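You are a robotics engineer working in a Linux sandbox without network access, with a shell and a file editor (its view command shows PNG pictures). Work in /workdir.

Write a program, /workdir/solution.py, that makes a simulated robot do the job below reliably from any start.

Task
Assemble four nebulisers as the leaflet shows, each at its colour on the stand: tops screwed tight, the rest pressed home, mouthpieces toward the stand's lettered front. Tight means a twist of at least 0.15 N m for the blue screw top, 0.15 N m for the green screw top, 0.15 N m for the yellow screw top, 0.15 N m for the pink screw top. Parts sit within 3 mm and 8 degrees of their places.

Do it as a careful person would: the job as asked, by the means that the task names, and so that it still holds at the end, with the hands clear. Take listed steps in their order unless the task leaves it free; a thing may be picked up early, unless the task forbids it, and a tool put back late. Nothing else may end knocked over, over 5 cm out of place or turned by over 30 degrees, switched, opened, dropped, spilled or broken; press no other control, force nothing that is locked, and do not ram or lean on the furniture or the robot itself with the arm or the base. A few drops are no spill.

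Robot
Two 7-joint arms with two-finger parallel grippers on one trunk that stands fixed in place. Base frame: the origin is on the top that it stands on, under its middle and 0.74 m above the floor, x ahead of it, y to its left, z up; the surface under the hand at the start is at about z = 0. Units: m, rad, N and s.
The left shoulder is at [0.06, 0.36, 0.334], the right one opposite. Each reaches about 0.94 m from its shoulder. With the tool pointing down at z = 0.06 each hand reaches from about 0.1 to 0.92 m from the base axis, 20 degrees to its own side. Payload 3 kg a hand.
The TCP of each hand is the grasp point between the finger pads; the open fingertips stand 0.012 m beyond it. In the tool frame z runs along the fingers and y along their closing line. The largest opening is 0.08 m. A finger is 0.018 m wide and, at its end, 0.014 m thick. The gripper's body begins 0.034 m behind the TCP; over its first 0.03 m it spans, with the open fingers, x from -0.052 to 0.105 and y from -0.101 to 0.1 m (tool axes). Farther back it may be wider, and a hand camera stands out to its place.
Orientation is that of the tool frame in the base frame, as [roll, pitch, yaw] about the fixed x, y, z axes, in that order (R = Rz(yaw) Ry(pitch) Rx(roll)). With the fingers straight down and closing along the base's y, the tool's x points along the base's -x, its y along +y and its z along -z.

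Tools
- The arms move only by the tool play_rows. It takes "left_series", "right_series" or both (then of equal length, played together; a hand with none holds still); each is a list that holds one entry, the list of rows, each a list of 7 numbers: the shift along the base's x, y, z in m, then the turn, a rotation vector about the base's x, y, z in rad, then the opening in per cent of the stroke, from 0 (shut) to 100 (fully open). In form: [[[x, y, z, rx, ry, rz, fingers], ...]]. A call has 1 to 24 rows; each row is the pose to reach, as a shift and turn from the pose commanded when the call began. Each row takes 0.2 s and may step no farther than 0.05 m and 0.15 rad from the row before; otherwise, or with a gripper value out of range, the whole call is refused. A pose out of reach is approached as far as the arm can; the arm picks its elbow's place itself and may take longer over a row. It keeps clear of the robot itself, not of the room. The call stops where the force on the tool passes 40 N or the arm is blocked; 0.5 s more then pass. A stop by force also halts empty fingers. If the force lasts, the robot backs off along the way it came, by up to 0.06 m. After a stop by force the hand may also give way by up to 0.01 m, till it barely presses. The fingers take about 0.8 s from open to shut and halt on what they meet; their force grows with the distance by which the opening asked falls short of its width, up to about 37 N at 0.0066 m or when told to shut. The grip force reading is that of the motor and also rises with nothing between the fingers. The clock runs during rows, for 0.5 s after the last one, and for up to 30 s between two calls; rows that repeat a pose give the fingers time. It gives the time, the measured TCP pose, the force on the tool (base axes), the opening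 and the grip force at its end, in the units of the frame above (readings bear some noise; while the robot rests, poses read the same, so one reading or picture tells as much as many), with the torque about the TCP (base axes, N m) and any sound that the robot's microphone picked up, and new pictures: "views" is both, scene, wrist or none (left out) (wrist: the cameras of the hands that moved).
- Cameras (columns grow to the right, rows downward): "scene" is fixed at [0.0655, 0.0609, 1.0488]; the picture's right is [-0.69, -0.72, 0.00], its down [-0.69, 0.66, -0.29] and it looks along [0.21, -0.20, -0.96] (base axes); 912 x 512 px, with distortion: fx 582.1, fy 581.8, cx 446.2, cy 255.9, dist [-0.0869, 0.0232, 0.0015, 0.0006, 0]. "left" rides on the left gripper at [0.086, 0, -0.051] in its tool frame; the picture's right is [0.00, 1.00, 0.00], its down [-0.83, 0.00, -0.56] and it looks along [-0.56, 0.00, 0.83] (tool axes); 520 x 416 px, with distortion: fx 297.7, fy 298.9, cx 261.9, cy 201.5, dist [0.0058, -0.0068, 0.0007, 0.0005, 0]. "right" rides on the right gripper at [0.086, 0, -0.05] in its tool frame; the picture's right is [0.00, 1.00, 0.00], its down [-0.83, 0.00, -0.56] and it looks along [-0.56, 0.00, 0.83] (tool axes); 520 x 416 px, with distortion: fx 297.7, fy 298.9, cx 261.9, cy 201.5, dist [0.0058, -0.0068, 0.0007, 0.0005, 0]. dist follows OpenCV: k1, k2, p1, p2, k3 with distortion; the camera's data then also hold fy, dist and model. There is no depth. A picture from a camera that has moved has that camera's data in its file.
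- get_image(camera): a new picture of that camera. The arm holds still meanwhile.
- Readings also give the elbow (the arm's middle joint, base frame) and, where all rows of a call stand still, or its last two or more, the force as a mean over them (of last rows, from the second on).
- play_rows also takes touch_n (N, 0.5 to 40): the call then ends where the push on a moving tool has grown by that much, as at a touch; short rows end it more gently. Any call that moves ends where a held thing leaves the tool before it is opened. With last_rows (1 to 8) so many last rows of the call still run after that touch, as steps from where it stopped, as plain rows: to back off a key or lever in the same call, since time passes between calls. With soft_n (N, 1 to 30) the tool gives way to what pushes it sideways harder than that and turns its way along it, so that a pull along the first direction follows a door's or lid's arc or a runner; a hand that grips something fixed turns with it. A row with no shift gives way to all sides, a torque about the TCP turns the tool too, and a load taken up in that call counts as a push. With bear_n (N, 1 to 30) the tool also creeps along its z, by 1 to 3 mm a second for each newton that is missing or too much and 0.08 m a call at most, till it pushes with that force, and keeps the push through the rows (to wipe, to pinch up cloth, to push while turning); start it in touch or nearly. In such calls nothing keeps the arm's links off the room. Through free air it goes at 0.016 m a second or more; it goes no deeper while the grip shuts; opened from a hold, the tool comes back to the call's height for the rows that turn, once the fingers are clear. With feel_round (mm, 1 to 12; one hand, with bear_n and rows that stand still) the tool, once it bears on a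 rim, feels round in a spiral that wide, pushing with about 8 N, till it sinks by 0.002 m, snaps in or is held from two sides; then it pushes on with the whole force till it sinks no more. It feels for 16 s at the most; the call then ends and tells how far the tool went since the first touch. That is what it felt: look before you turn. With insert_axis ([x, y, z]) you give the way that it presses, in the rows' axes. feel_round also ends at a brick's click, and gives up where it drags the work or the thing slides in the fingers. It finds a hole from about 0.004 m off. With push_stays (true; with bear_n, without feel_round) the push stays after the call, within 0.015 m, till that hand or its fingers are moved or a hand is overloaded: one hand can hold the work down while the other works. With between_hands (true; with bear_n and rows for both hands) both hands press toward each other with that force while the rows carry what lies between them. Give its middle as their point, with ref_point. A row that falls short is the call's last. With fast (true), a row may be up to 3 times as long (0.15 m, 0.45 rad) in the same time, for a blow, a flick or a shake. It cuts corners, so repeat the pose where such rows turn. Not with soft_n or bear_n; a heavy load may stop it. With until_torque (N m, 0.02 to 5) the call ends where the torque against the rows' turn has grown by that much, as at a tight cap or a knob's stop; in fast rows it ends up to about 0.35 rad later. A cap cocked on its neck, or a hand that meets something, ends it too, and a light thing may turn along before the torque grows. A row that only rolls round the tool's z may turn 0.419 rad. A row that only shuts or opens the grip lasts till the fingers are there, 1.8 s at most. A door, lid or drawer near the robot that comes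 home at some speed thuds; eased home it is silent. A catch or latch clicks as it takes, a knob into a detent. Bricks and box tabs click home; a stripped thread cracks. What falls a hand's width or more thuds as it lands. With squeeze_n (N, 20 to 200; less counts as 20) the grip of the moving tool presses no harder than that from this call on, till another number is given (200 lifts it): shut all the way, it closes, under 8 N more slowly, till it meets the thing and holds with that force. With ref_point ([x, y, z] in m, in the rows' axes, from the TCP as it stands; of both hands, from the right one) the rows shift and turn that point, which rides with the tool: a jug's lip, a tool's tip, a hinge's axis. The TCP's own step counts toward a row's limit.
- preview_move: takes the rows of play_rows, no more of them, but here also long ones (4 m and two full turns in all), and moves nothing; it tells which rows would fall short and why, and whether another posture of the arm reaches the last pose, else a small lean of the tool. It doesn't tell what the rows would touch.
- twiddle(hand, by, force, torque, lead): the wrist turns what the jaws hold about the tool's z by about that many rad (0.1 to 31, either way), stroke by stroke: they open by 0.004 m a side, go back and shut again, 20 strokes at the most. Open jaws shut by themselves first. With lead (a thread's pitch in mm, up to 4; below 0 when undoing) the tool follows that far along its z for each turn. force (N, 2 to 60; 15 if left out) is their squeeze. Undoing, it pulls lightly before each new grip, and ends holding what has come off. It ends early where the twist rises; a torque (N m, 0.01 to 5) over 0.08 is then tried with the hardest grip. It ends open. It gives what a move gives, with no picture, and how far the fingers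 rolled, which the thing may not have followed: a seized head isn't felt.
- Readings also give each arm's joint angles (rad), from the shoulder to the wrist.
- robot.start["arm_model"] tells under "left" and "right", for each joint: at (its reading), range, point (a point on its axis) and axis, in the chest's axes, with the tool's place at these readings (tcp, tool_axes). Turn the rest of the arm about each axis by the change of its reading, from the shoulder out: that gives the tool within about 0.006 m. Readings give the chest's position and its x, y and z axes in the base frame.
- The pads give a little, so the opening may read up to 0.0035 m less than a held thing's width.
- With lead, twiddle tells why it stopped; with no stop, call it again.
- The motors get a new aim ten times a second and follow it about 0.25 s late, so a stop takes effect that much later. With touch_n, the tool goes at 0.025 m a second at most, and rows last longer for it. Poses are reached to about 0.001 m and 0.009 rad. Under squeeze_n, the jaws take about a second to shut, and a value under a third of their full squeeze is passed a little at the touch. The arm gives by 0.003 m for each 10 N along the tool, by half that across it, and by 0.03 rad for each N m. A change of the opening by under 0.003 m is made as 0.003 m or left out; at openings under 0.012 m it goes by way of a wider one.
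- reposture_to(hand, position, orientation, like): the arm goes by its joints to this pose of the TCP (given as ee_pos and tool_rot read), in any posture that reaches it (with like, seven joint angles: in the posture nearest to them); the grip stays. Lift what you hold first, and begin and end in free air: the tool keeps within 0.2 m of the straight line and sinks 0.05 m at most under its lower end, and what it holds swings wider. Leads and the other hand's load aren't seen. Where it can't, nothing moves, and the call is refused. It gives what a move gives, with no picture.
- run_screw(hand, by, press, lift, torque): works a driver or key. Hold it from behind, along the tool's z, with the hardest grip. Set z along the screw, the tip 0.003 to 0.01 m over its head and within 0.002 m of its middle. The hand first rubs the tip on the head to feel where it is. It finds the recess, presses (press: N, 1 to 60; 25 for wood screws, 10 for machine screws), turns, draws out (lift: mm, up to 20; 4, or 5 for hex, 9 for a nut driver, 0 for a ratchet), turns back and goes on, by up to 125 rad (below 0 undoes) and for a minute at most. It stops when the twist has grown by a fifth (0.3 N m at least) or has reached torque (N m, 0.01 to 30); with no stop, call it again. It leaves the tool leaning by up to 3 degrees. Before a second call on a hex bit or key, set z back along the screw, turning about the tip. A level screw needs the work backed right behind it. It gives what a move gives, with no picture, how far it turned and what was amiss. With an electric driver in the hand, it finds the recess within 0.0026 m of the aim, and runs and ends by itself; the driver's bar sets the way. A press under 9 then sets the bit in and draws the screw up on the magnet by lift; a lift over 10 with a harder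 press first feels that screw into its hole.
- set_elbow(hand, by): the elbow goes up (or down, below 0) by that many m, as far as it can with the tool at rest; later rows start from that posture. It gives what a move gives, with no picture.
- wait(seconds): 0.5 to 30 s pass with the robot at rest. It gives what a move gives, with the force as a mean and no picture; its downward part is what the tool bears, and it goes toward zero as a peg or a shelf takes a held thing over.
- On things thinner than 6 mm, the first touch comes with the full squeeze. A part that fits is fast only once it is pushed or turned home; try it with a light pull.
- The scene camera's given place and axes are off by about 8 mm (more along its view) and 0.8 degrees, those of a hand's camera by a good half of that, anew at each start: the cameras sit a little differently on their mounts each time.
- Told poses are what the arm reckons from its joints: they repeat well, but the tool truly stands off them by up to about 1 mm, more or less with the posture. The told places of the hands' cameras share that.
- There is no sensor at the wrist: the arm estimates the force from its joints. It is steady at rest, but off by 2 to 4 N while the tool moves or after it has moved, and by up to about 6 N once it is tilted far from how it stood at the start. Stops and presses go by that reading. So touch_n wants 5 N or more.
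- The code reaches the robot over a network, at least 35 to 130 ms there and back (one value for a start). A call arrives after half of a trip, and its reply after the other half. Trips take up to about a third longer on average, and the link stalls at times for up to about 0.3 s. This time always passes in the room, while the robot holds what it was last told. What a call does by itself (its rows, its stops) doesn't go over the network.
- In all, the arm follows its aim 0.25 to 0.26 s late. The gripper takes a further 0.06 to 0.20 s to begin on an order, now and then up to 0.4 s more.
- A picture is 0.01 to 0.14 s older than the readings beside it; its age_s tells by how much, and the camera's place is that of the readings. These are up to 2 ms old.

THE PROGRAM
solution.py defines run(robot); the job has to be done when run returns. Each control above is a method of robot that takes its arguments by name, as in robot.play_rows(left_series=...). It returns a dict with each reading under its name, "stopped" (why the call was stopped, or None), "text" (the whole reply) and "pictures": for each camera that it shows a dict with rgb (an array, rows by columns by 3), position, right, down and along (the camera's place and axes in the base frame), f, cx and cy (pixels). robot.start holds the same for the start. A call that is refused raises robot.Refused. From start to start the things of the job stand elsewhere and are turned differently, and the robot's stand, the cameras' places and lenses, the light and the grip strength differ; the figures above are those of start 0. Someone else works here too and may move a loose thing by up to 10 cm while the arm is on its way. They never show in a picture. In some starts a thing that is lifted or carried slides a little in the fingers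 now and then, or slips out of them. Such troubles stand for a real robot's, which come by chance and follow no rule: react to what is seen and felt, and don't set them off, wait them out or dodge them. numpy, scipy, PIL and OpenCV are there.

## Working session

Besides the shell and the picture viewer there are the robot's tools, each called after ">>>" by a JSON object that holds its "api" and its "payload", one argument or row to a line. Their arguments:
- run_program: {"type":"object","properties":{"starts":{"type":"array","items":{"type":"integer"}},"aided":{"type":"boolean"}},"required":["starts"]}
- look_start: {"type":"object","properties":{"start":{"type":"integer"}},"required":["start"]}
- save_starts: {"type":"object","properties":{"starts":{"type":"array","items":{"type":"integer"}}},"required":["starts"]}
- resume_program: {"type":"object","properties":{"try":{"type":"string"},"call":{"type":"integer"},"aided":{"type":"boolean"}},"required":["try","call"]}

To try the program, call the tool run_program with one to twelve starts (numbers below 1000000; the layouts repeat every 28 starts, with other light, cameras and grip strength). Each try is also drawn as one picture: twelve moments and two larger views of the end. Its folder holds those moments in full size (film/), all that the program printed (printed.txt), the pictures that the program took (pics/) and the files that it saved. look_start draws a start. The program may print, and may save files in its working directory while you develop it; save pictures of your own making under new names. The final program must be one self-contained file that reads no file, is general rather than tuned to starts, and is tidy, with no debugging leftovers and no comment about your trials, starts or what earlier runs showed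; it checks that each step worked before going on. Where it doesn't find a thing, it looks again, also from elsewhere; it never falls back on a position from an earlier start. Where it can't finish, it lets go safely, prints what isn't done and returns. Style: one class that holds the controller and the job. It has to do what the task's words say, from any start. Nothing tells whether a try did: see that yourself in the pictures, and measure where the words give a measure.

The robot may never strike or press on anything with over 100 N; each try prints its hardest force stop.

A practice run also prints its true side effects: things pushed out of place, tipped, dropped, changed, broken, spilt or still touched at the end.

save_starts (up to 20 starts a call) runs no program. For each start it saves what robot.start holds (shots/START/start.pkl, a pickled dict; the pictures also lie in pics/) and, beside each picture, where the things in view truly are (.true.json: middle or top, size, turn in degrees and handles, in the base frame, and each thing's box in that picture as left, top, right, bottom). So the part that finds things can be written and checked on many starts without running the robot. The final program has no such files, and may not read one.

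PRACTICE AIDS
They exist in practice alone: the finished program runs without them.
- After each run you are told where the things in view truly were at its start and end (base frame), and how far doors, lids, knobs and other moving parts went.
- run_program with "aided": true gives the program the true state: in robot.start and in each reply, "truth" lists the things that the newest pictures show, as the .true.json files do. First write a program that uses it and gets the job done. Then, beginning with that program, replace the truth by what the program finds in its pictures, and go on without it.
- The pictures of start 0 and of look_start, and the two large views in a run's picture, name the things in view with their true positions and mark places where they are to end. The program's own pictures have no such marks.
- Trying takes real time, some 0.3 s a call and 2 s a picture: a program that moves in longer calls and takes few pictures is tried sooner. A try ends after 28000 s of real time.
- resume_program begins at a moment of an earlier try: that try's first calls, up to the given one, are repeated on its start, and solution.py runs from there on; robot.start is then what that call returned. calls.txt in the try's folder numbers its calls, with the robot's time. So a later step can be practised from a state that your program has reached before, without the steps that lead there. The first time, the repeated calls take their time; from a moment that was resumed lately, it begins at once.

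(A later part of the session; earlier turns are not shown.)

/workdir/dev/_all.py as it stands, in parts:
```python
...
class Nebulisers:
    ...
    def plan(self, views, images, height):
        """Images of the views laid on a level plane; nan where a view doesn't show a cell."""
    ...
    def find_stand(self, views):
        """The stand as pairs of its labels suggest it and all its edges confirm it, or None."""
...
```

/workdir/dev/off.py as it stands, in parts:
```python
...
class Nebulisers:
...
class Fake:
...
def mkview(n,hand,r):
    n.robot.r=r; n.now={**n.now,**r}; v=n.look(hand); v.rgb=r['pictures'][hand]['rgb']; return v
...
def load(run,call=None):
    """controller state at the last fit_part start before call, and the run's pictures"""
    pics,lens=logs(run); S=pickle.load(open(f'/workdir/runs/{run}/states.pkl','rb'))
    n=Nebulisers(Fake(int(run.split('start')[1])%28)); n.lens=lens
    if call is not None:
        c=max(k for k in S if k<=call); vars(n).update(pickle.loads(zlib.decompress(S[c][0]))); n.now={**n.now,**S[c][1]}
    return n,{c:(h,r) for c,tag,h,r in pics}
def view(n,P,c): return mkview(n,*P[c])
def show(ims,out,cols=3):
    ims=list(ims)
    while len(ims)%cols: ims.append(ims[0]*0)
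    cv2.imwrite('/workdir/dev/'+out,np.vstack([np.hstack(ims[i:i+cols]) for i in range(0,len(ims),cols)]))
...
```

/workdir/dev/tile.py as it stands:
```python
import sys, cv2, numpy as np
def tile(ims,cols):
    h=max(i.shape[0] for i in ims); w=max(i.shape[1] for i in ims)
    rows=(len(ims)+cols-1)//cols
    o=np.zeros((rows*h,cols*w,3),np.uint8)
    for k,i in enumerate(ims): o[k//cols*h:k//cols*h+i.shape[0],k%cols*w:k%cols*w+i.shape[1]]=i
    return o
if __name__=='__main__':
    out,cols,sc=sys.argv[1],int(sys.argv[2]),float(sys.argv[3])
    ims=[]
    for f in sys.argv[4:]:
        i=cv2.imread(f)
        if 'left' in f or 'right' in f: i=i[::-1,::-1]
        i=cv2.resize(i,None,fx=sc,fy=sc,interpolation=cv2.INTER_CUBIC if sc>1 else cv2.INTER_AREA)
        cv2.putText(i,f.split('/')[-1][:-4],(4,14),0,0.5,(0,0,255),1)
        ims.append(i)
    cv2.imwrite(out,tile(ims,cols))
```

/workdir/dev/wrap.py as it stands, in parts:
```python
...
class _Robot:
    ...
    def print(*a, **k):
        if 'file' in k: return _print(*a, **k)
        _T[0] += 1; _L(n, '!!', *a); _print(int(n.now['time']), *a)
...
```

```bash
cd /workdir; for s in 29 38 41; do echo "#### $s"; grep -v -E 'sight_stand|in_hand' runs/032_start$s/trace.txt | cut -c1-215 | head -44; done
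```

```text
#### 29
  16   21.0    no route right [-0.04, -0.59, -0.03, 2.86, -0.76, 0.98, -1.17] [-0.58, -0.39, -0.32, 2.6, -0.0, 1.51, 0.21]
  32   48.3    no route left [-0.86, -0.35, -0.04, 2.5, -0.01, 1.0, -0.79] [0.65, -0.11, 0.65, 2.37, -0.58, 1.1, -1.0]
  32   48.3    no route left [-0.86, -0.35, -0.04, 2.5, -0.01, 1.0, -0.79] [0.6, -0.38, 0.64, 2.66, -0.57, 0.66, -1.48]
  32   48.3    no route left [-0.86, -0.35, -0.04, 2.5, -0.01, 1.0, -0.79] [0.08, 0.16, 0.73, 2.08, 0.33, 1.38, 0.69]
  32   48.3    no route left [-0.86, -0.35, -0.04, 2.5, -0.01, 1.0, -0.79] [0.16, -0.3, 0.64, 2.54, -0.47, 1.05, -1.06]
  32   48.3    no route left [-0.86, -0.35, -0.04, 2.5, -0.01, 1.0, -0.79] [0.46, -0.04, 0.3, 2.27, -0.42, 1.36, -0.63]
  32   48.3    no route left [-0.86, -0.35, -0.04, 2.5, -0.01, 1.0, -0.79] [0.11, -0.2, 0.05, 2.48, 0.62, 1.18, 0.87]
  32   48.3    no route left [-0.86, -0.35, -0.04, 2.5, -0.01, 1.0, -0.79] [0.03, -0.56, 0.23, 2.81, -0.52, 1.09, -1.06]
  32   48.3    no route left [-0.86, -0.35, -0.04, 2.5, -0.01, 1.0, -0.79] [0.75, -0.97, -0.52, 3.0, -1.1, 1.26, -1.18]
  32   48.3    no route left [-0.86, -0.35, -0.04, 2.5, -0.01, 1.0, -0.79] [-0.49, -0.63, -0.07, 2.87, -2.52, -0.46, -1.06]
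  32   48.3    no route left [-0.86, -0.35, -0.04, 2.5, -0.01, 1.0, -0.79] [-0.16, -0.73, 0.19, 2.87, -0.18, 1.51, -0.51]
  35   56.6    no route left [-0.6, -0.64, -0.12, 2.81, 0.14, 1.53, 0.33] [0.25, -0.45, 0.29, 2.65, 0.38, 1.49, 0.33]
  35   56.6    no route left [-0.6, -0.64, -0.12, 2.81, 0.14, 1.53, 0.33] [0.43, -0.35, 0.3, 2.56, 0.19, 1.52, 0.09]
  35   56.6    no route left [-0.6, -0.64, -0.12, 2.81, 0.14, 1.53, 0.33] [0.21, -0.64, 0.17, 2.82, 0.54, 1.42, 0.63]
  75  121.9   doubts [[267, -173, 17], [282, 271, 23], [463, -303, 13], [64, -270, 22], [253, -79, 33], [461, -156, 13]] ['green mouthpiece [ 259.7 -146.9   16. ] tilt 88.1 yaw 141.9 sc 0.86/217', 'white cone [ 462.
 114  202.0    no route right [0.4, -0.17, 0.49, 2.92, 0.28, 1.28, 0.03] [1.25, -0.25, 0.99, 2.92, -0.0, 1.24, -0.27]
 140  242.8   doubts [[280, 275, 22], [430, 336, 24], [268, -173, 16]] ['pink valve [279.9 274.9   3. ] tilt 0.0 yaw -0.0 sc 0.62/313', 'yellow cup [430.5 336.1  43.8] tilt 178.4 yaw -177.5 sc 0.96/179', 'green mout
 175  303.4   doubts [[268, -173, 16]] ['green mouthpiece [ 260.  -147.3   16.1] tilt 89.2 yaw 17.9 sc 0.89/575']
 186  341.0   doubts [[268, -173, 17]] ['green mouthpiece [ 260.3 -147.8   17.5] tilt 91.8 yaw -64.7 sc 0.85/555']
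 186  341.0 stock cpu 90 None stand [279.2  59.7  21.5] tilt 0.0 yaw -87.7 sc 0.76/821 bay 0.486 -0.174 missing [] bcup:0.96 ycup:0.95 gcup:0.95 pcup:0.94 ptop:0.93 gval:0.92 ymas:0.91 btop:0.85 gtop:0.82 pmas:0.79 
 186  341.0 == stand_up
 186  341.0   way None 
 186  341.0   way way left lean 0.00 cost 2.8+1.1 take [ 260.4 -158.8   25.7] put [416.6 144.1  22.7] 
 198  383.1   refit off 1.6 green mouthpiece [ 259.4 -149.3   16.1] tilt 88.4 yaw 57.2 sc 0.88/140 truth-est [0.6 0.9 0.3] z [0.004, 0.031] yaw 43.0 tilt 89
 200  384.2   refit off 0.4 green mouthpiece [ 259.6 -149.6   15.6] tilt 87.8 yaw 47.1 sc 0.71/141 truth-est [0.5 1.2 0.6] z [0.004, 0.031] yaw 43.0 tilt 89
 203  389.3   grip True green mouthpiece [11.  -0.   9.3] tilt 92.2 yaw 42.6 sc 0.85/555 w 0.0244
 209  399.6    > play_rows l ['touch_n'] [417.4 144.5  23.2] F [0.5, 0.0, 1.8] w 0.0244 q7 0.91 {'stopped': 'stopped in row 19 (left hand): touch', 'stopped in row 19 (left hand)': 'touch'}
 213  404.1   refit off 3.6 green mouthpiece [404.1 137.9  15.2] tilt 89.7 yaw -100.7 sc 0.91/161 truth-est [ 1.4  0.7 -2.4] z [0.0, 0.027] yaw 162.0 tilt 89
 213  404.1   set_down None 
 213  404.1 == stand_up
 213  404.1   way way left lean 0.85 cost 1.1+9.1 take [417.1 145.5  26.4] put [435.1 151.3  20. ] cpu 17
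 221  429.0   refit off 3.0 green mouthpiece [405.2 139.   11.8] tilt 89.0 yaw -76.1 sc 0.86/53 truth-est [ 0.2 -0.3  0.3] z [0.0, 0.027] yaw 162.0 tilt 89
 222  430.3    > play_rows l [] [418.6 146.4  52.9] F [1.2, -1.6, 0.7] w 0.0374 q7 0.41 {'stopped': 'stopped in row 3 (left hand): the arm was blocked', 'stopped in row 3 (left hand)': 'the arm was blocked'}
 222  430.3 !! blue cup: the arm was stopped on its way
 261  477.0   doubts [[423, 159, 17]] ['green mouthpiece [404.5 139.9  18.4] tilt 92.9 yaw 45.8 sc 0.88/140']
 273  513.9   doubts [[356, 274, 23], [424, 159, 16]] ['green valve [355.9 273.7   3. ] tilt 0.0 yaw 0.0 sc 0.61/376', 'green mouthpiece [405.  139.3  16.2] tilt 89.8 yaw 126.7 sc 0.90/453']
 273  513.9 stock cpu 37 None stand [279.8  60.   21.2] tilt 0.0 yaw -87.6 sc 0.80/798 bay 0.486 -0.186 missing [] pcup:0.98 pmas:0.97 gcup:0.96 ymas:0.94 ycup:0.90 bcup:0.88 gtop:0.88 ptop:0.87 ytop:0.86 yval:0.83 
 273  513.9 == stand_up
 273  513.9   way way left lean -0.50 cost 0.5+9.1 take [418.  146.8  27.6] put [406.8  93.2  20. ] cpu 19
 281  552.4   refit off 3.4 green mouthpiece [404.  138.5  12.8] tilt 89.0 yaw 149.7 sc 0.76/139 truth-est [1.5 0.  0. ] z [0.0, 0.027] yaw 162.0 tilt 89
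 283  553.6    refit FAILED green mouthpiece [404.  138.5  12.7] tilt 89.1 yaw 149.7 sc 0.00/159 truth []
 283  553.6 !! blue cup: a part is not where it was
 323  601.6   doubts [[374, 203, 18]] ['green mouthpiece [366.6 181.2  31. ] tilt 136.0 yaw -18.4 sc 0.90/274']
 335  635.8   doubts [[374, 204, 18]] ['green mouthpiece [367.1 181.8  31. ] tilt 136.0 yaw -18.5 sc 0.95/453']
#### 38
  16   21.4    no route right [-0.05, -0.6, -0.03, 2.86, -0.76, 0.98, -1.18] [-0.58, -0.39, -0.32, 2.6, -0.0, 1.51, 0.21]
  32   47.6    no route left [-0.86, -0.35, -0.04, 2.5, -0.01, 1.0, -0.79] [0.65, -0.11, 0.65, 2.37, -0.58, 1.1, -1.0]
  32   47.6    no route left [-0.86, -0.35, -0.04, 2.5, -0.01, 1.0, -0.79] [0.6, -0.38, 0.64, 2.66, -0.57, 0.66, -1.48]
  32   47.6    no route left [-0.86, -0.35, -0.04, 2.5, -0.01, 1.0, -0.79] [0.08, 0.16, 0.73, 2.08, 0.33, 1.38, 0.69]
  32   47.6    no route left [-0.86, -0.35, -0.04, 2.5, -0.01, 1.0, -0.79] [0.16, -0.3, 0.64, 2.54, -0.47, 1.05, -1.06]
  32   47.6    no route left [-0.86, -0.35, -0.04, 2.5, -0.01, 1.0, -0.79] [0.46, -0.04, 0.3, 2.27, -0.42, 1.36, -0.63]
  32   47.6    no route left [-0.86, -0.35, -0.04, 2.5, -0.01, 1.0, -0.79] [0.11, -0.2, 0.05, 2.48, 0.62, 1.18, 0.87]
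  32   47.6    no route left [-0.86, -0.35, -0.04, 2.5, -0.01, 1.0, -0.79] [0.03, -0.56, 0.23, 2.81, -0.52, 1.09, -1.06]
  32   47.6    no route left [-0.86, -0.35, -0.04, 2.5, -0.01, 1.0, -0.79] [0.75, -0.97, -0.52, 3.0, -1.1, 1.26, -1.18]
  32   47.6    no route left [-0.86, -0.35, -0.04, 2.5, -0.01, 1.0, -0.79] [-0.49, -0.63, -0.07, 2.87, -2.52, -0.46, -1.06]
  32   47.6    no route left [-0.86, -0.35, -0.04, 2.5, -0.01, 1.0, -0.79] [-0.16, -0.73, 0.19, 2.87, -0.18, 1.51, -0.51]
  35   56.0    no route left [-0.6, -0.64, -0.12, 2.8, 0.14, 1.53, 0.33] [0.25, -0.45, 0.29, 2.65, 0.38, 1.49, 0.33]
  35   56.0    no route left [-0.6, -0.64, -0.12, 2.8, 0.14, 1.53, 0.33] [0.43, -0.35, 0.3, 2.56, 0.19, 1.52, 0.09]
  35   56.0    no route left [-0.6, -0.64, -0.12, 2.8, 0.14, 1.53, 0.33] [0.21, -0.64, 0.17, 2.82, 0.54, 1.42, 0.63]
  76  122.8   doubts [[269, -152, 23], [66, -271, 22], [464, -286, 12], [457, -149, 12], [461, -378, 22]] ['green mouthpiece [ 292.5 -162.3   15.8] tilt 89.2 yaw 62.2 sc 0.54/221', 'white cone [  66.4 -270.9    3. ]
  89  157.8    no route right [0.4, -0.17, 0.48, 2.92, 0.27, 1.28, 0.04] [1.26, -0.26, 0.96, 2.93, -0.01, 1.24, -0.27]
 128  217.9   doubts [[267, -154, 22], [62, -276, 22], [464, -287, 12], [254, -83, 32], [489, 91, 22]] ['green mouthpiece [ 291.8 -161.8   15.9] tilt 88.5 yaw 61.5 sc 0.64/478', 'white cone [  62.  -275.8    3. ] ti
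 161  275.1   doubts [[266, -157, 17]] ['green mouthpiece [ 291.7 -161.9   16. ] tilt 88.2 yaw 21.1 sc 0.92/465']
 173  310.9   doubts [[265, -157, 17]] ['green mouthpiece [ 291.5 -162.    16. ] tilt 88.2 yaw 17.0 sc 0.95/524']
 173  310.9 stock cpu 91 None stand [284.1  52.8  21.5] tilt 0.0 yaw -89.2 sc 0.67/813 bay 0.483 0.051 missing [] gcup:0.98 ymas:0.98 ycup:0.97 pcup:0.95 pmas:0.95 bcup:0.95 ptop:0.94 gtop:0.87 gval:0.86 ytop:0.81 b
 173  310.9 == stand_up
 173  310.9   way way left lean -0.50 cost 3.3+7.5 take [ 278.2 -155.    27.8] put [397.2  74.7  18.8] cpu 6
 186  355.9   refit off 2.1 green mouthpiece [ 290.1 -163.    17.6] tilt 90.2 yaw 68.8 sc 0.71/145 truth-est [ 1.2  0.9 -0.8] z [0.004, 0.031] yaw -75.0 tilt 89
 188  357.1   refit off 0.3 green mouthpiece [ 290.3 -163.2   17.3] tilt 90.0 yaw 61.5 sc 0.59/152 truth-est [ 1.   1.1 -0.5] z [0.004, 0.031] yaw -75.0 tilt 89
 194  364.3   grip True green mouthpiece [-8.1  0.  17.1] tilt 118.5 yaw 177.5 sc 0.95/524 w 0.0243
 201  377.7    > play_rows l ['touch_n'] [167.7 -44.9  19.3] F [-0.4, -1.2, 5.5] w 0.0243 q7 0.21 {'stopped': 'stopped in row 20 (left hand): touch', 'stopped in row 20 (left hand)': 'touch'}
 205  382.4   refit off 1.7 green mouthpiece [165.  -37.7   2. ] tilt 0.0 yaw -62.9 sc 0.89/142 truth-est [-0.3  1.1 -1.8] z [0.0, 0.051] yaw -62.0 tilt 0
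 205  382.4   set_down None 
 205  382.4 == cup blue
 205  382.4   way way left lean 0.00 cost 2.7+1.7 take [340.4 391.6  33. ] put [282.5 165.3  52.5] 
 217  398.0   refit off 2.0 blue cup [338.4 391.4   3.6] tilt 0.0 yaw 0.0 sc 0.70/120 truth-est [ 0.6 -0.4  1.2] z [0.004, 0.045] yaw -88.0 tilt 0
 219  399.2   refit off 0.2 blue cup [338.4 391.5   3.4] tilt 0.0 yaw 0.0 sc 0.78/120 truth-est [ 0.6 -0.5  1.4] z [0.004, 0.045] yaw -88.0 tilt 0
 222  404.3   grip True blue cup [ 0.1 -0.  29.8] tilt 180.0 yaw -45.1 sc 0.95/209 w 0.0349
 237  421.6    > play_rows l ['touch_n'] [282.6 166.7  52.9] F [-0.3, 1.6, 4.5] w 0.0349 q7 0.26 {'stopped': 'stopped in row 11 (left hand): touch', 'stopped in row 11 (left hand)': 'touch'}
 237  421.6   insert True proud 1.8
 238  424.7    > play_rows l ['bear_n', 'soft_n'] [282.  167.   51.5] F [-2.5, 1.5, 28.8] w 0.0349 q7 0.26 {'heard': 'snap'}
 239  425.7   press True proud 0.1
 242  430.9 == cup blue
 243  430.9   judge blue cup [280.  166.3  22.3] tilt 0.3 yaw -88.9 sc 0.96/120 off [-0.4 -0.1  1.3] truth-est [ 0.9 -0.3  0.6] z [0.022, 0.063] yaw 167.0 tilt 0
#### 41
   3    4.0    no route left [0.09, -0.69, 0.22, 2.67, 0.15, 1.15, 0.2] [-0.9, -0.35, 0.0, 2.5, 0.0, 1.0, -0.8]
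   3    4.0    no route left [0.09, -0.69, 0.22, 2.67, 0.15, 1.15, 0.2] [-0.9, -0.35, 0.0, 2.5, 0.0, 1.0, -0.8]
   3    4.0    no route left [0.09, -0.69, 0.22, 2.67, 0.15, 1.15, 0.2] [-0.9, -0.35, 0.0, 2.5, 0.0, 1.0, -0.8]
   3    4.0    no route left [0.09, -0.69, 0.22, 2.67, 0.15, 1.15, 0.2] [-0.9, -0.35, 0.0, 2.5, 0.0, 1.0, -0.8]
   3    4.0    no route left [0.09, -0.69, 0.22, 2.67, 0.15, 1.15, 0.2] [-0.9, -0.35, 0.0, 2.5, 0.0, 1.0, -0.8]
   3    4.0    no route left [0.09, -0.69, 0.22, 2.67, 0.15, 1.15, 0.2] [-0.9, -0.35, 0.0, 2.5, 0.0, 1.0, -0.8]
   3    4.0    no route left [0.09, -0.69, 0.22, 2.67, 0.15, 1.15, 0.2] [-0.9, -0.35, 0.0, 2.5, 0.0, 1.0, -0.8]
   3    4.0    no route left [0.09, -0.69, 0.22, 2.67, 0.15, 1.15, 0.2] [-0.9, -0.35, 0.0, 2.5, 0.0, 1.0, -0.8]
   3    4.0    no route left [0.09, -0.69, 0.22, 2.67, 0.15, 1.15, 0.2] [-0.9, -0.35, 0.0, 2.5, 0.0, 1.0, -0.8]
   3    4.0    no route left [0.09, -0.69, 0.22, 2.67, 0.15, 1.15, 0.2] [-0.9, -0.35, 0.0, 2.5, 0.0, 1.0, -0.8]
   3    4.0    no route left [0.09, -0.69, 0.22, 2.67, 0.15, 1.15, 0.2] [-0.9, -0.35, 0.0, 2.5, 0.0, 1.0, -0.8]
   3    4.0    no route left [0.09, -0.69, 0.22, 2.67, 0.15, 1.15, 0.2] [-0.9, -0.35, 0.0, 2.5, 0.0, 1.0, -0.8]
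   3    4.0    no route left [0.09, -0.69, 0.22, 2.67, 0.15, 1.15, 0.2] [-0.9, -0.35, 0.0, 2.5, 0.0, 1.0, -0.8]
   3    4.0    no route left [0.09, -0.69, 0.22, 2.67, 0.15, 1.15, 0.2] [-0.9, -0.35, 0.0, 2.5, 0.0, 1.0, -0.8]
   3    4.0    no route left [0.09, -0.69, 0.22, 2.67, 0.15, 1.15, 0.2] [-0.9, -0.35, 0.0, 2.5, 0.0, 1.0, -0.8]
  65  100.2   doubts [[436, 334, 14], [443, 267, 12], [500, 171, 22], [496, -25, 22]] ['white cone [434.5 353.2  13.7] tilt 88.4 yaw -136.0 sc 0.52/153', 'white cone [440.9 285.7  13.9] tilt 94.4 yaw 64.0 sc 0.51/10
 114  186.8   doubts [[256, 306, 23], [269, 186, 23], [344, 195, 23], [444, 265, 13], [438, 338, 13], [500, -19, 12], [302, 132, 13]] ['yellow top [256.2 305.7   3. ] tilt 0.0 yaw -0.0 sc 0.61/315', 'pink valve [269
 149  252.5   doubts [[266, -268, 16], [344, 195, 23]] ['green mouthpiece [ 292.5 -263.    16.4] tilt 91.0 yaw 138.6 sc 0.79/236', 'green valve [344.2 194.8   3. ] tilt 0.0 yaw 0.0 sc 0.57/393']
 175  315.9   doubts [[266, -268, 16]] ['green mouthpiece [ 292.  -263.    16.2] tilt 90.4 yaw -164.6 sc 0.80/483']
 175  315.9 stock cpu 93 None stand [289.  -42.3  21.8] tilt 0.0 yaw -89.9 sc 0.75/681 bay 0.495 -0.033 missing [] pmas:0.94 gcup:0.93 pcup:0.92 ycup:0.91 yval:0.90 gtop:0.86 bcup:0.85 ymas:0.85 ptop:0.85 btop:0.80 
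 175  315.9 == stand_up
 175  315.9   way None 
 175  315.9   way way left lean 0.25 cost 7.1+0.9 take [ 281.1 -262.1   26.5] put [407.7  21.5  23.5] 
 183  346.5   refit off 1.1 green mouthpiece [ 291.7 -262.9   17.5] tilt 90.5 yaw -114.1 sc 0.82/154 truth-est [-0.4  0.1 -0. ] z [0.004, 0.031] yaw -52.0 tilt 89
 185  347.7   refit off 0.1 green mouthpiece [ 291.9 -262.9   16.8] tilt 89.6 yaw 43.0 sc 0.84/173 truth-est [-0.6  0.1 -0. ] z [0.004, 0.031] yaw -52.0 tilt 89
 188  352.4   grip True green mouthpiece [-12.7   0.1   7.7] tilt 76.0 yaw 2.1 sc 0.80/483 w 0.0245
 197  365.6    > play_rows l ['touch_n'] [408.2  19.7  23.7] F [0.6, -1.4, 1.5] w 0.0245 q7 -0.37 {'stopped': 'stopped in row 19 (left hand): touch', 'stopped in row 19 (left hand)': 'touch'}
 201  370.3   refit off 0.6 green mouthpiece [408.2  10.9  15.1] tilt 88.9 yaw -89.5 sc 0.90/176 truth-est [ 1.   0.5 -2.6] z [0.0, 0.027] yaw -136.0 tilt 89
 201  370.3   set_down None 
 201  370.3 == stand_up
 201  370.3   way way left lean -0.50 cost 0.9+8.6 take [407.7  25.9  26.8] put [167.6  27.3  20.2] cpu 12
 210  392.6   refit off 1.3 green mouthpiece [408.1  11.3  14. ] tilt 88.4 yaw -141.9 sc 0.75/146 truth-est [ 1.4  0.3 -1.4] z [0.0, 0.027] yaw -136.0 tilt 89
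 212  393.8   refit off 0.4 green mouthpiece [408.2  11.   13.6] tilt 88.0 yaw -144.2 sc 0.53/156 truth-est [ 1.4  0.6 -1.1] z [0.0, 0.027] yaw -136.0 tilt 89
 214  397.1   grip True green mouthpiece [-7.7  0.1 17.7] tilt 120.8 yaw -173.5 sc 0.80/483 w 0.0243
 221  409.9    > play_rows l ['touch_n'] [167.5  27.   19.2] F [-1.3, -0.9, 0.8] w 0.0243 q7 0.29 {'stopped': 'stopped in row 19 (left hand): touch', 'stopped in row 19 (left hand)': 'touch'}
 225  414.6   refit off 1.8 green mouthpiece [164.2  33.8   2.2] tilt 0.0 yaw -61.8 sc 0.89/142 truth-est [ 0.4  1.7 -1.9] z [0.0, 0.051] yaw -62.0 tilt 0
 225  414.6   set_down None 
 225  414.6 == cup blue
 225  414.6   way way right lean 0.00 cost 3.2+0.8 take [330.4 313.2  33. ] put [288.9  70.2  52.8] 
 238  437.6   refit off 2.1 blue cup [330.1 315.2   3.2] tilt 0.0 yaw 0.0 sc 0.83/120 truth-est [ 0.9 -1.2  1.6] z [0.004, 0.045] yaw -84.0 tilt 0
 240  438.8   refit off 0.3 blue cup [330.3 315.2   3.4] tilt 0.0 yaw 0.0 sc 0.89/120 truth-est [ 0.7 -1.2  1.4] z [0.004, 0.045] yaw -84.0 tilt 0
 244  445.4   grip True blue cup [ 0.1 -0.  30.2] tilt 179.8 yaw -60.0 sc 0.85/473 w 0.0357
 253  456.6    > play_rows r ['touch_n'] [289.4  71.5  52.8] F [-0.9, -0.2, 2.1] w 0.0357 q7 -0.69 {'stopped': 'stopped in row 11 (right hand): touch', 'stopped in row 11 (right hand)': 'touch'}
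 253  456.6   insert True proud 1.9
```

```bash
cd /workdir && cat > /tmp/t8.py <<'E'
exec(open('/workdir/dev/off.py').read())
import warnings; warnings.simplefilter('ignore')
ims=[]
def mosaic(n,V):
    n.stand=n.find_stand(V) or n.stand
    L=n.plan(V,[np.log(v.signals['white']+10) for v in V],0); m=np.nanmedian(L,0); base=np.nanmedian(m)
    C=np.nanmedian(n.plan(V,[(v.tint*np.exp(-0.66j)).real for v in V],0),0)
    ims.append(np.clip(np.nan_to_num(128+200*(m-base)),0,255).astype(np.uint8)[::-1,::-1][20:130]); ims.append(np.clip(np.nan_to_num(60+1500*C),0,255).astype(np.uint8)[::-1,::-1][20:130])
for s,lo,hi in ((29,0,36),(29,222,261),(38,0,36),(41,0,25)):
    n,P=load(f'032_start{s}',10**5); cs=[c for c in sorted(P) if lo<=c<=hi]; V=[view(n,P,c) for c in cs]; V=[view(n,P,c) for c in cs]
    print(s,[(v.hand[0],np.round(v.at,2).tolist()) for v in V]); mosaic(n,V)
for s in (0,20,21):
    pics,lens=pickle.load(open(f'/workdir/runs/018_start{s}/log.pkl','rb'))
    n=Nebulisers(Fake(s)); V=[mkview(n,h,r) for t,h,r in pics if t=='survey']; V=[mkview(n,h,r) for t,h,r in pics if t=='survey']; mosaic(n,V)
show(ims,'a.png',2)
E
python /tmp/t8.py
```

```text
29 [('r', [0.3, -0.07, 0.36]), ('r', [0.42, -0.27, 0.36]), ('r', [0.38, -0.51, 0.36]), ('r', [0.22, -0.53, 0.36]), ('r', [0.22, -0.27, 0.36]), ('l', [0.22, 0.43, 0.36])]
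29 [('l', [0.3, -0.03, 0.36]), ('l', [0.42, 0.17, 0.36]), ('l', [0.38, 0.41, 0.36]), ('l', [0.22, 0.43, 0.36]), ('l', [0.22, 0.17, 0.36]), ('r', [0.3, -0.07, 0.36]), ('r', [0.42, -0.27, 0.36]), ('r', [0.38, -0.51, 0.36]), ('r', [0.22, -0.53, 0.36]), ('r', [0.22, -0.27, 0.36])]
38 [('r', [0.3, -0.07, 0.36]), ('r', [0.42, -0.27, 0.36]), ('r', [0.38, -0.51, 0.36]), ('r', [0.22, -0.53, 0.36]), ('r', [0.22, -0.27, 0.36]), ('l', [0.22, 0.43, 0.36])]
41 [('l', [0.3, -0.03, 0.36]), ('l', [0.42, 0.17, 0.36]), ('l', [0.38, 0.41, 0.36]), ('l', [0.22, 0.43, 0.36]), ('l', [0.22, 0.17, 0.36])]
```

View /workdir/dev/a.png

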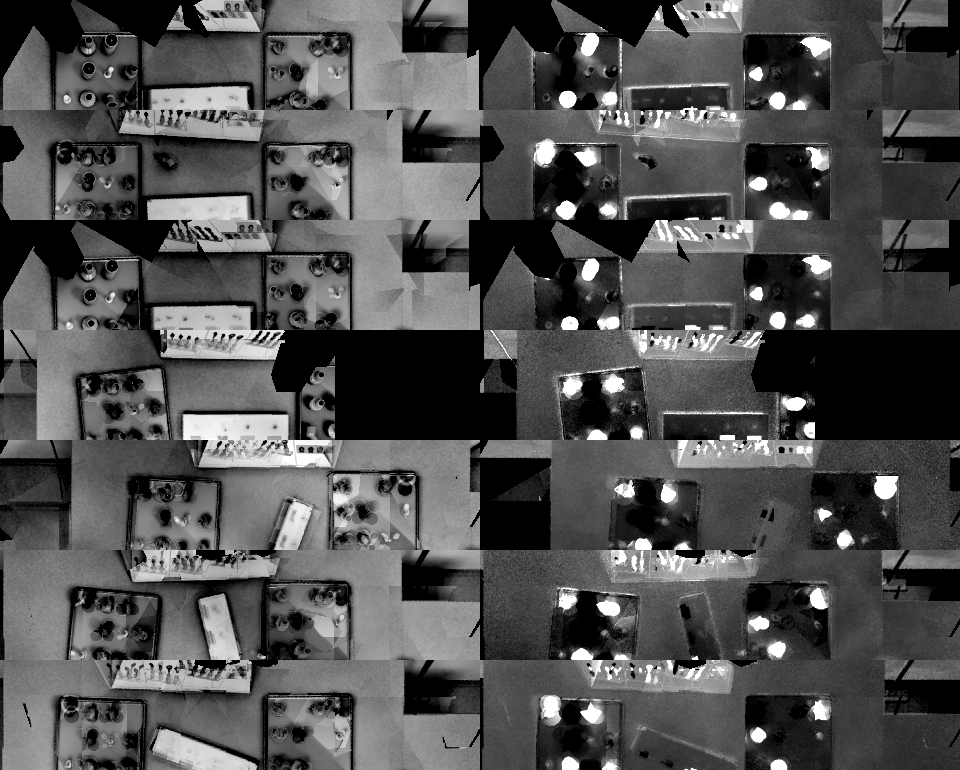

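```bash
cd /workdir && wc -l src/*.py && cat src/00_head.py src/05_things.py src/10_init.py
```

```text
  101 src/00_head.py
  110 src/05_things.py
   65 src/10_init.py
  287 src/20_motion.py
  195 src/30_fit.py
  211 src/40_find.py
   91 src/50_survey.py
  155 src/60_ways.py
  368 src/70_job.py
 1583 total
"""Assemble four nebulisers on their stand, in the order of the leaflet.

The hand cameras are calibrated on the stand's labels. Parts are found by
fitting their outlines to the pictures, and every move is checked against a
model of the arms and of what stands on the table.
"""
import heapq
from collections import deque
from contextlib import suppress
from functools import partial
from itertools import combinations, product
from types import SimpleNamespace as Record

import cv2
import numpy as np
from scipy import ndimage
from scipy.spatial.transform import Rotation

# ---- The robot (metres, radians) ----
SIDE = {"left": 1, "right": -1}
OTHER = {"left": "right", "right": "left"}
SHOULDER = {hand: np.array([0.06, 0.36 * side, 0.334]) for hand, side in SIDE.items()}
JOINT_SIGN = {"left": np.array([-1, 1, -1, 1, -1, 1, -1.0]), "right": np.ones(7)}
UPPER_ARM = np.array([0.0825, 0, 0.316])
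FOREARM = np.array([-0.0825, 0, 0.384])
WRIST_TO_TCP = np.array([-0.088, 0, 0.207])
DOWN = np.diag([-1.0, 1.0, -1.0])
UP = np.array([0, 0, 1.0])
STROKE = 0.08
CAMERA_AT = np.array([0.086, 0, -0.05])
CAMERA_LEAN = 0.597
# Boxes (low corner, high corner) in the tool frame; a finger's y counts from its pad.
HAND_BOXES = np.array([
    [[-0.023, -0.102, -0.070], [0.023, 0.102, -0.034]],
    [[-0.033, -0.102, -0.100], [0.033, 0.102, -0.070]],
    [[-0.046, -0.090, -0.140], [0.046, 0.090, -0.100]],
    [[-0.053, -0.021, -0.086], [-0.020, 0.021, -0.044]],
    [[0.030, -0.007, -0.095], [0.070, 0.007, -0.062]],
    [[0.070, -0.014, -0.079], [0.106, 0.014, -0.045]]])
FINGER_BOXES = np.array([
    [[-0.009, 0.000, -0.009], [0.009, 0.015, 0.012]],
    [[-0.010, 0.003, -0.021], [0.010, 0.021, -0.009]],
    [[-0.011, 0.006, -0.034], [0.011, 0.027, -0.021]]])
CORNERS = np.array(list(product((-1, 1), repeat=3)))
# Balls (x, y, z, radius) round the camera mast between the arms.
MAST = np.array([[0, 0, 0.03, 0.045], [0.035, 0, 0.08, 0.035]]
                + [[-0.15 * z, 0, z, 0.025] for z in np.arange(0.1, 0.95, 0.04)])
SHORT_LEG = 0.5
RETREAT = 0.05
GIVE = 0.0003
# How far a camera may be off: its place, its turn, focal length, middle, and the bias of edges in pixels.
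LENS_PLAY = [0.005] * 3 + [0.01] * 3 + [0.01, 2.5, 2.5, 0.5]
SHAKE = 0.0005


def turn(axis, angle):
    """Rotation matrices about the x, y or z axis, for one angle or many."""
    angle = np.asarray(angle, float)
    i, j = {"x": (1, 2), "y": (2, 0), "z": (0, 1)}[axis]
    matrix = np.tile(np.eye(3), angle.shape + (1, 1))
    matrix[..., i, i] = matrix[..., j, j] = np.cos(angle)
    matrix[..., j, i] = np.sin(angle)
    matrix[..., i, j] = -np.sin(angle)
    return matrix


def spin(vector):
    return Rotation.from_rotvec(vector).as_matrix()


def rotvec(matrix):
    return Rotation.from_matrix(matrix).as_rotvec()


def length(vectors):
    return np.sqrt(np.sum(np.square(vectors), axis=-1))


def righted(R):
    """Axes turned the shortest way so that their z points up."""
    return spin(np.cross(R[:, 2], UP) / np.sinc(np.arccos(min(1, R[2, 2])) / np.pi)) @ R


def tool(yaw, lean=0.0):
    """Fingers down, the hand leaning over toward yaw; a positive lean raises the camera."""
    return turn("z", yaw) @ turn("y", lean) @ DOWN


def ball_gaps(first, second):
    """Least gap between each set of balls in first (..., n, 4) and the balls second (m, 4)."""
    if not len(second):
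        return np.ones(first.shape[:-2])
    a, b = first[..., :3], second[:, :3]
    square = (a * a).sum(-1)[..., None] + (b * b).sum(-1) - 2 * a @ b.T
    return (np.sqrt(np.maximum(square, 0)) - first[..., 3:] - second[:, 3]).min(axis=(-2, -1))


def balls(points, radius):
    points = np.reshape(points, (-1, 3))
    return np.column_stack([points, np.full(len(points), radius)])



# ---- The things ----
HUES = {"blue": 214, "green": 131, "yellow": 47, "pink": 343}
COLOURS = tuple(HUES)
LEAFLET_WIDTH = 0.42
# The table reaches at least this far to either side of the leaflet's middle.
TABLE_HALF = 0.52
TRAY_FLOOR = 0.004
SLAB_TOP = 0.022
SLAB_HALF = np.array([0.155, 0.04])
PEG_TOP = 0.0345
PEGS = {colour: np.array([0.075 * (i - 1.5), 0, 0]) for i, colour in enumerate(COLOURS)}
CIRCLE = turn("z", np.arange(32) * np.pi / 16)[:, :, 0]


def lathe(*profile):
    """A convex piece turned from (height, radius) pairs in millimetres."""
    return np.vstack([radius * CIRCLE + height * UP for height, radius in profile]) / 1000


def label(colour):
    corners = np.array([[-1, -1, 0], [1, -1, 0], [1, 1, 0], [-1, 1, 0]])
    return PEGS[colour] + [0, -0.03, 0.0024] + corners * [0.01975, 0.0069, 0]


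SPOUT = lathe((0, 12.8), (32, 12.8)) * [1, 0.65, 1] @ turn("x", 0.75).T + 0.0224 * UP
# Each part as convex pieces, with its foot at the origin and its axis along z.
SHAPES = {
    "cup": [lathe((0, 16.5), (2.5, 18), (30, 18), (40.3, 17.5))],
    "cone": [lathe((0, 10.7), (3.5, 10.7)), lathe((3.5, 6.6), (36, 6.6), (38, 5.8))],
    "top": [lathe((0, 21.8), (15.3, 21.8), (21, 10.9)), lathe((21, 10.9), (40.5, 10.9))],
    "valve": [lathe((0, 13.5), (15, 14.5)), lathe((21.5, 17), (25.3, 17)), lathe((25.3, 8.8), (39, 8.8))],
    "mouthpiece": [lathe((0, 13), (23.7, 13), (29.7, 9.5)), SPOUT],
    "mask": [lathe((0, 13), (18, 13)), lathe((18, 13), (38.4, 24)), lathe((38.4, 26), (43.7, 26.1), (46, 22))],
    "stand": [label(colour) for colour in COLOURS]}
MIDDLES = {kind: (np.vstack(pieces).min(0) + np.vstack(pieces).max(0)) / 2 for kind, pieces in SHAPES.items()}
# The ways a part can rest besides upright: its tilt, and its roll about its own axis, in degrees.
RESTS = {
    "cup": [(90, 0), (180, 0)],
    "cone": [(97, 0), (180, 0)],
    "top": [(90, 0), (113, 0), (180, 0)],
    "valve": [(88, 0), (110, 0), (180, 0)],
    "mouthpiece": [(90, 0), (90, 180), (70, 90), (90, -90), (133, -90)],
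    "mask": [(71, 0), (180, 0)]}
ENDS = {"blue": "mouthpiece", "green": "mouthpiece", "yellow": "mask", "pink": "mask"}
# The leaflet's steps, as the kind of part and the colour of its place.
STEPS = ([(kind, colour) for kind in ("cup", "cone", "top", "valve") for colour in COLOURS]
         + [(kind, colour) for colour, kind in ENDS.items()])
# Heights above the table of a seated part's foot, and of the tip that it goes over.
SEATS = {"cup": 0.022, "cone": 0.040, "top": 0.052, "valve": 0.078, "mouthpiece": 0.104, "mask": 0.104}
MOUTHS = {"cup": PEG_TOP, "cone": 0.063, "top": 0.078, "valve": 0.093, "mouthpiece": 0.117, "mask": 0.117}
# Where the fingers take a part, as height above its foot and width: standing, and fallen over.
GRIPS = {"cup": (0.030, 0.036), "cone": (0.038, 0.013), "top": (0.034, 0.022), "valve": (0.026, 0.034),
         "mouthpiece": (0.025, 0.026), "mask": (0.043, 0.052)}
FALLEN_GRIPS = {"cup": [(0.025, 0.036)], "cone": [(0.025, 0.013)], "top": [(0.031, 0.022), (0.008, 0.044)],
                "valve": [(0.021, 0.034)], "mouthpiece": [(0.015, 0.026), (0.011, 0.026)],
                "mask": [(0.041, 0.052), (0.009, 0.026)]}
# The tilts at which a part may be stood on the table, each with its cost.
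STANDING = [(0, 0), (0.08, 1), (0.15, 3), (0.22, 7)]
SKIRT_GRIP = (0.011, 0.044)
THREAD = 0.004
TWIST = 0.3
YAWS = np.arange(24) * np.pi / 12
CELL = 0.003
GRID = np.stack(np.meshgrid(np.arange(-0.03, 0.64, CELL), np.arange(-0.78, 0.66, CELL), [0.0],
                            indexing="ij"), -1)[:, :, 0]


def lattice(*ranges):
    return np.stack(np.meshgrid(*[np.linspace(*each) for each in ranges]), -1).reshape(-1, len(ranges))


def skin(pieces):
    """Small balls spread over the surface of turned pieces."""
    points = []
    for piece in pieces:
        rings = piece.reshape(-1, len(CIRCLE), 3)[:, ::2]
        for low, high in zip(rings, rings[1:]):
            points += list(np.linspace(low, high, 2 + int(length(high - low).max() / 0.009)))
    return balls(np.unique(np.round(np.vstack(points), 4), axis=0), 0.0005)


SKINS = {kind: skin(pieces) for kind, pieces in SHAPES.items() if kind != "stand"}
SKINS["stand"] = balls(np.vstack([lattice((-0.152, 0.152, 30), (-0.04, 0.035, 8), (-0.003, -0.003, 1)),
                                  lattice((-0.1125, 0.1125, 4), (0, 0, 1), (0.004, 0.01, 2))]), 0.003)


def skin_of(thing):
    return np.column_stack([SKINS[thing.kind][:, :3] @ thing.R.T + thing.p, SKINS[thing.kind][:, 3]])


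def middle_of(thing):
    return thing.p + thing.R @ MIDDLES[thing.kind]


def tilt_of(thing):
    return np.arccos(np.clip(thing.R[2, 2], -1, 1))


def moved(thing, p, R):
    return Record(**{**vars(thing), "p": p, "R": R})


def resting(kind, colour, spot, R):
    """A part turned by R that rests with its lower portion round a spot."""
    points = SKINS[kind][:, :3] @ R.T
    lowest = points[:, 2].min()
    low = points[points[:, 2] < lowest + 0.022]
    return Record(kind=kind, colour=colour, p=spot - np.append(low[:, :2].mean(0), lowest), R=R)


class Nebulisers:
    """The controller of both arms, and the job."""

    def __init__(self, robot):
        self.robot = robot
        self.now = robot.start
        self.sounds = ""
        self.limits = {hand: np.array(robot.start["arm_model"][hand]["range"]).T for hand in SIDE}
        self.rest = {hand: np.array([-0.9, -0.35, 0, 2.5, 0, 1.0, -0.8]) for hand in SIDE}
        self.trail = {hand: deque(maxlen=6) for hand in SIDE}
        self.opening = {hand: STROKE for hand in SIDE}
        self.lens = {hand: np.zeros(10) for hand in SIDE}
        self.casts = {hand: [np.ones(3)] for hand in SIDE}
        self.stale = True
        self.shunned = []
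        self.stand = None
        self.parts = []
        self.fast = set()
        self.seated = []
        self.held = None
        self.bay = self.leaflet = None
        self.furnish(0.44, -0.04, 0.14)
        self.clutter = self.bumps = np.zeros((0, 4))
        self.level = np.zeros(GRID.shape[:2], bool)

    # ---- What stands where ----

    def furnish(self, x, y, doubt):
        """Note where the leaflet's lower edge has its middle, give or take the doubt along the table."""
        self.bay = Record(x=x, y=y, doubt=doubt)
        half = LEAFLET_WIDTH / 2 + doubt
        along, rise = lattice((-half, half, int(half / 0.008)), (0, 0.32, 21)).T
        self.leaflet = balls(np.column_stack([x + 0.5 * rise, y + along, 0.866 * rise]), 0.006)

    def wall_gap(self, points):
        """How far points are from the wall, and from what stands or hangs before it past the table's ends."""
        ahead, aside = self.bay.x - points[..., 0], abs(points[..., 1] - self.bay.y)
        return np.minimum(ahead + 0.17, np.maximum(ahead, TABLE_HALF + 0.08 - self.bay.doubt - aside))

    def place_of(self, kind, colour, stand=None):
        """A part as it sits when it is home."""
        stand = stand or self.stand
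        return Record(kind=kind, colour="white" if kind == "cone" else colour, R=stand.R,
                      p=stand.p + stand.R @ PEGS[colour] + (SEATS[kind] - SLAB_TOP) * UP)

    def things(self, without=None):
        """All that stands on the table and has a known outline."""
        return [part for part in self.parts if part is not without] + [self.stand] * bool(self.stand)

    def carried(self):
        """The held part in the base frame, or None."""
        if self.held:
            p, R = self.pose(self.held.hand)
            return moved(self.held, p + R @ self.held.p, R @ self.held.R)
        return None

    def load(self, hand):
        return skin_of(self.held)[::3] if self.held and self.held.hand == hand else None

    def room(self, without=None):
        """Balls round everything that the arms must not touch."""
        things = self.things(without) + [self.place_of(*step) for step in self.seated]
        return np.vstack([self.leaflet, self.clutter, self.bumps] + [skin_of(thing) for thing in things])
```

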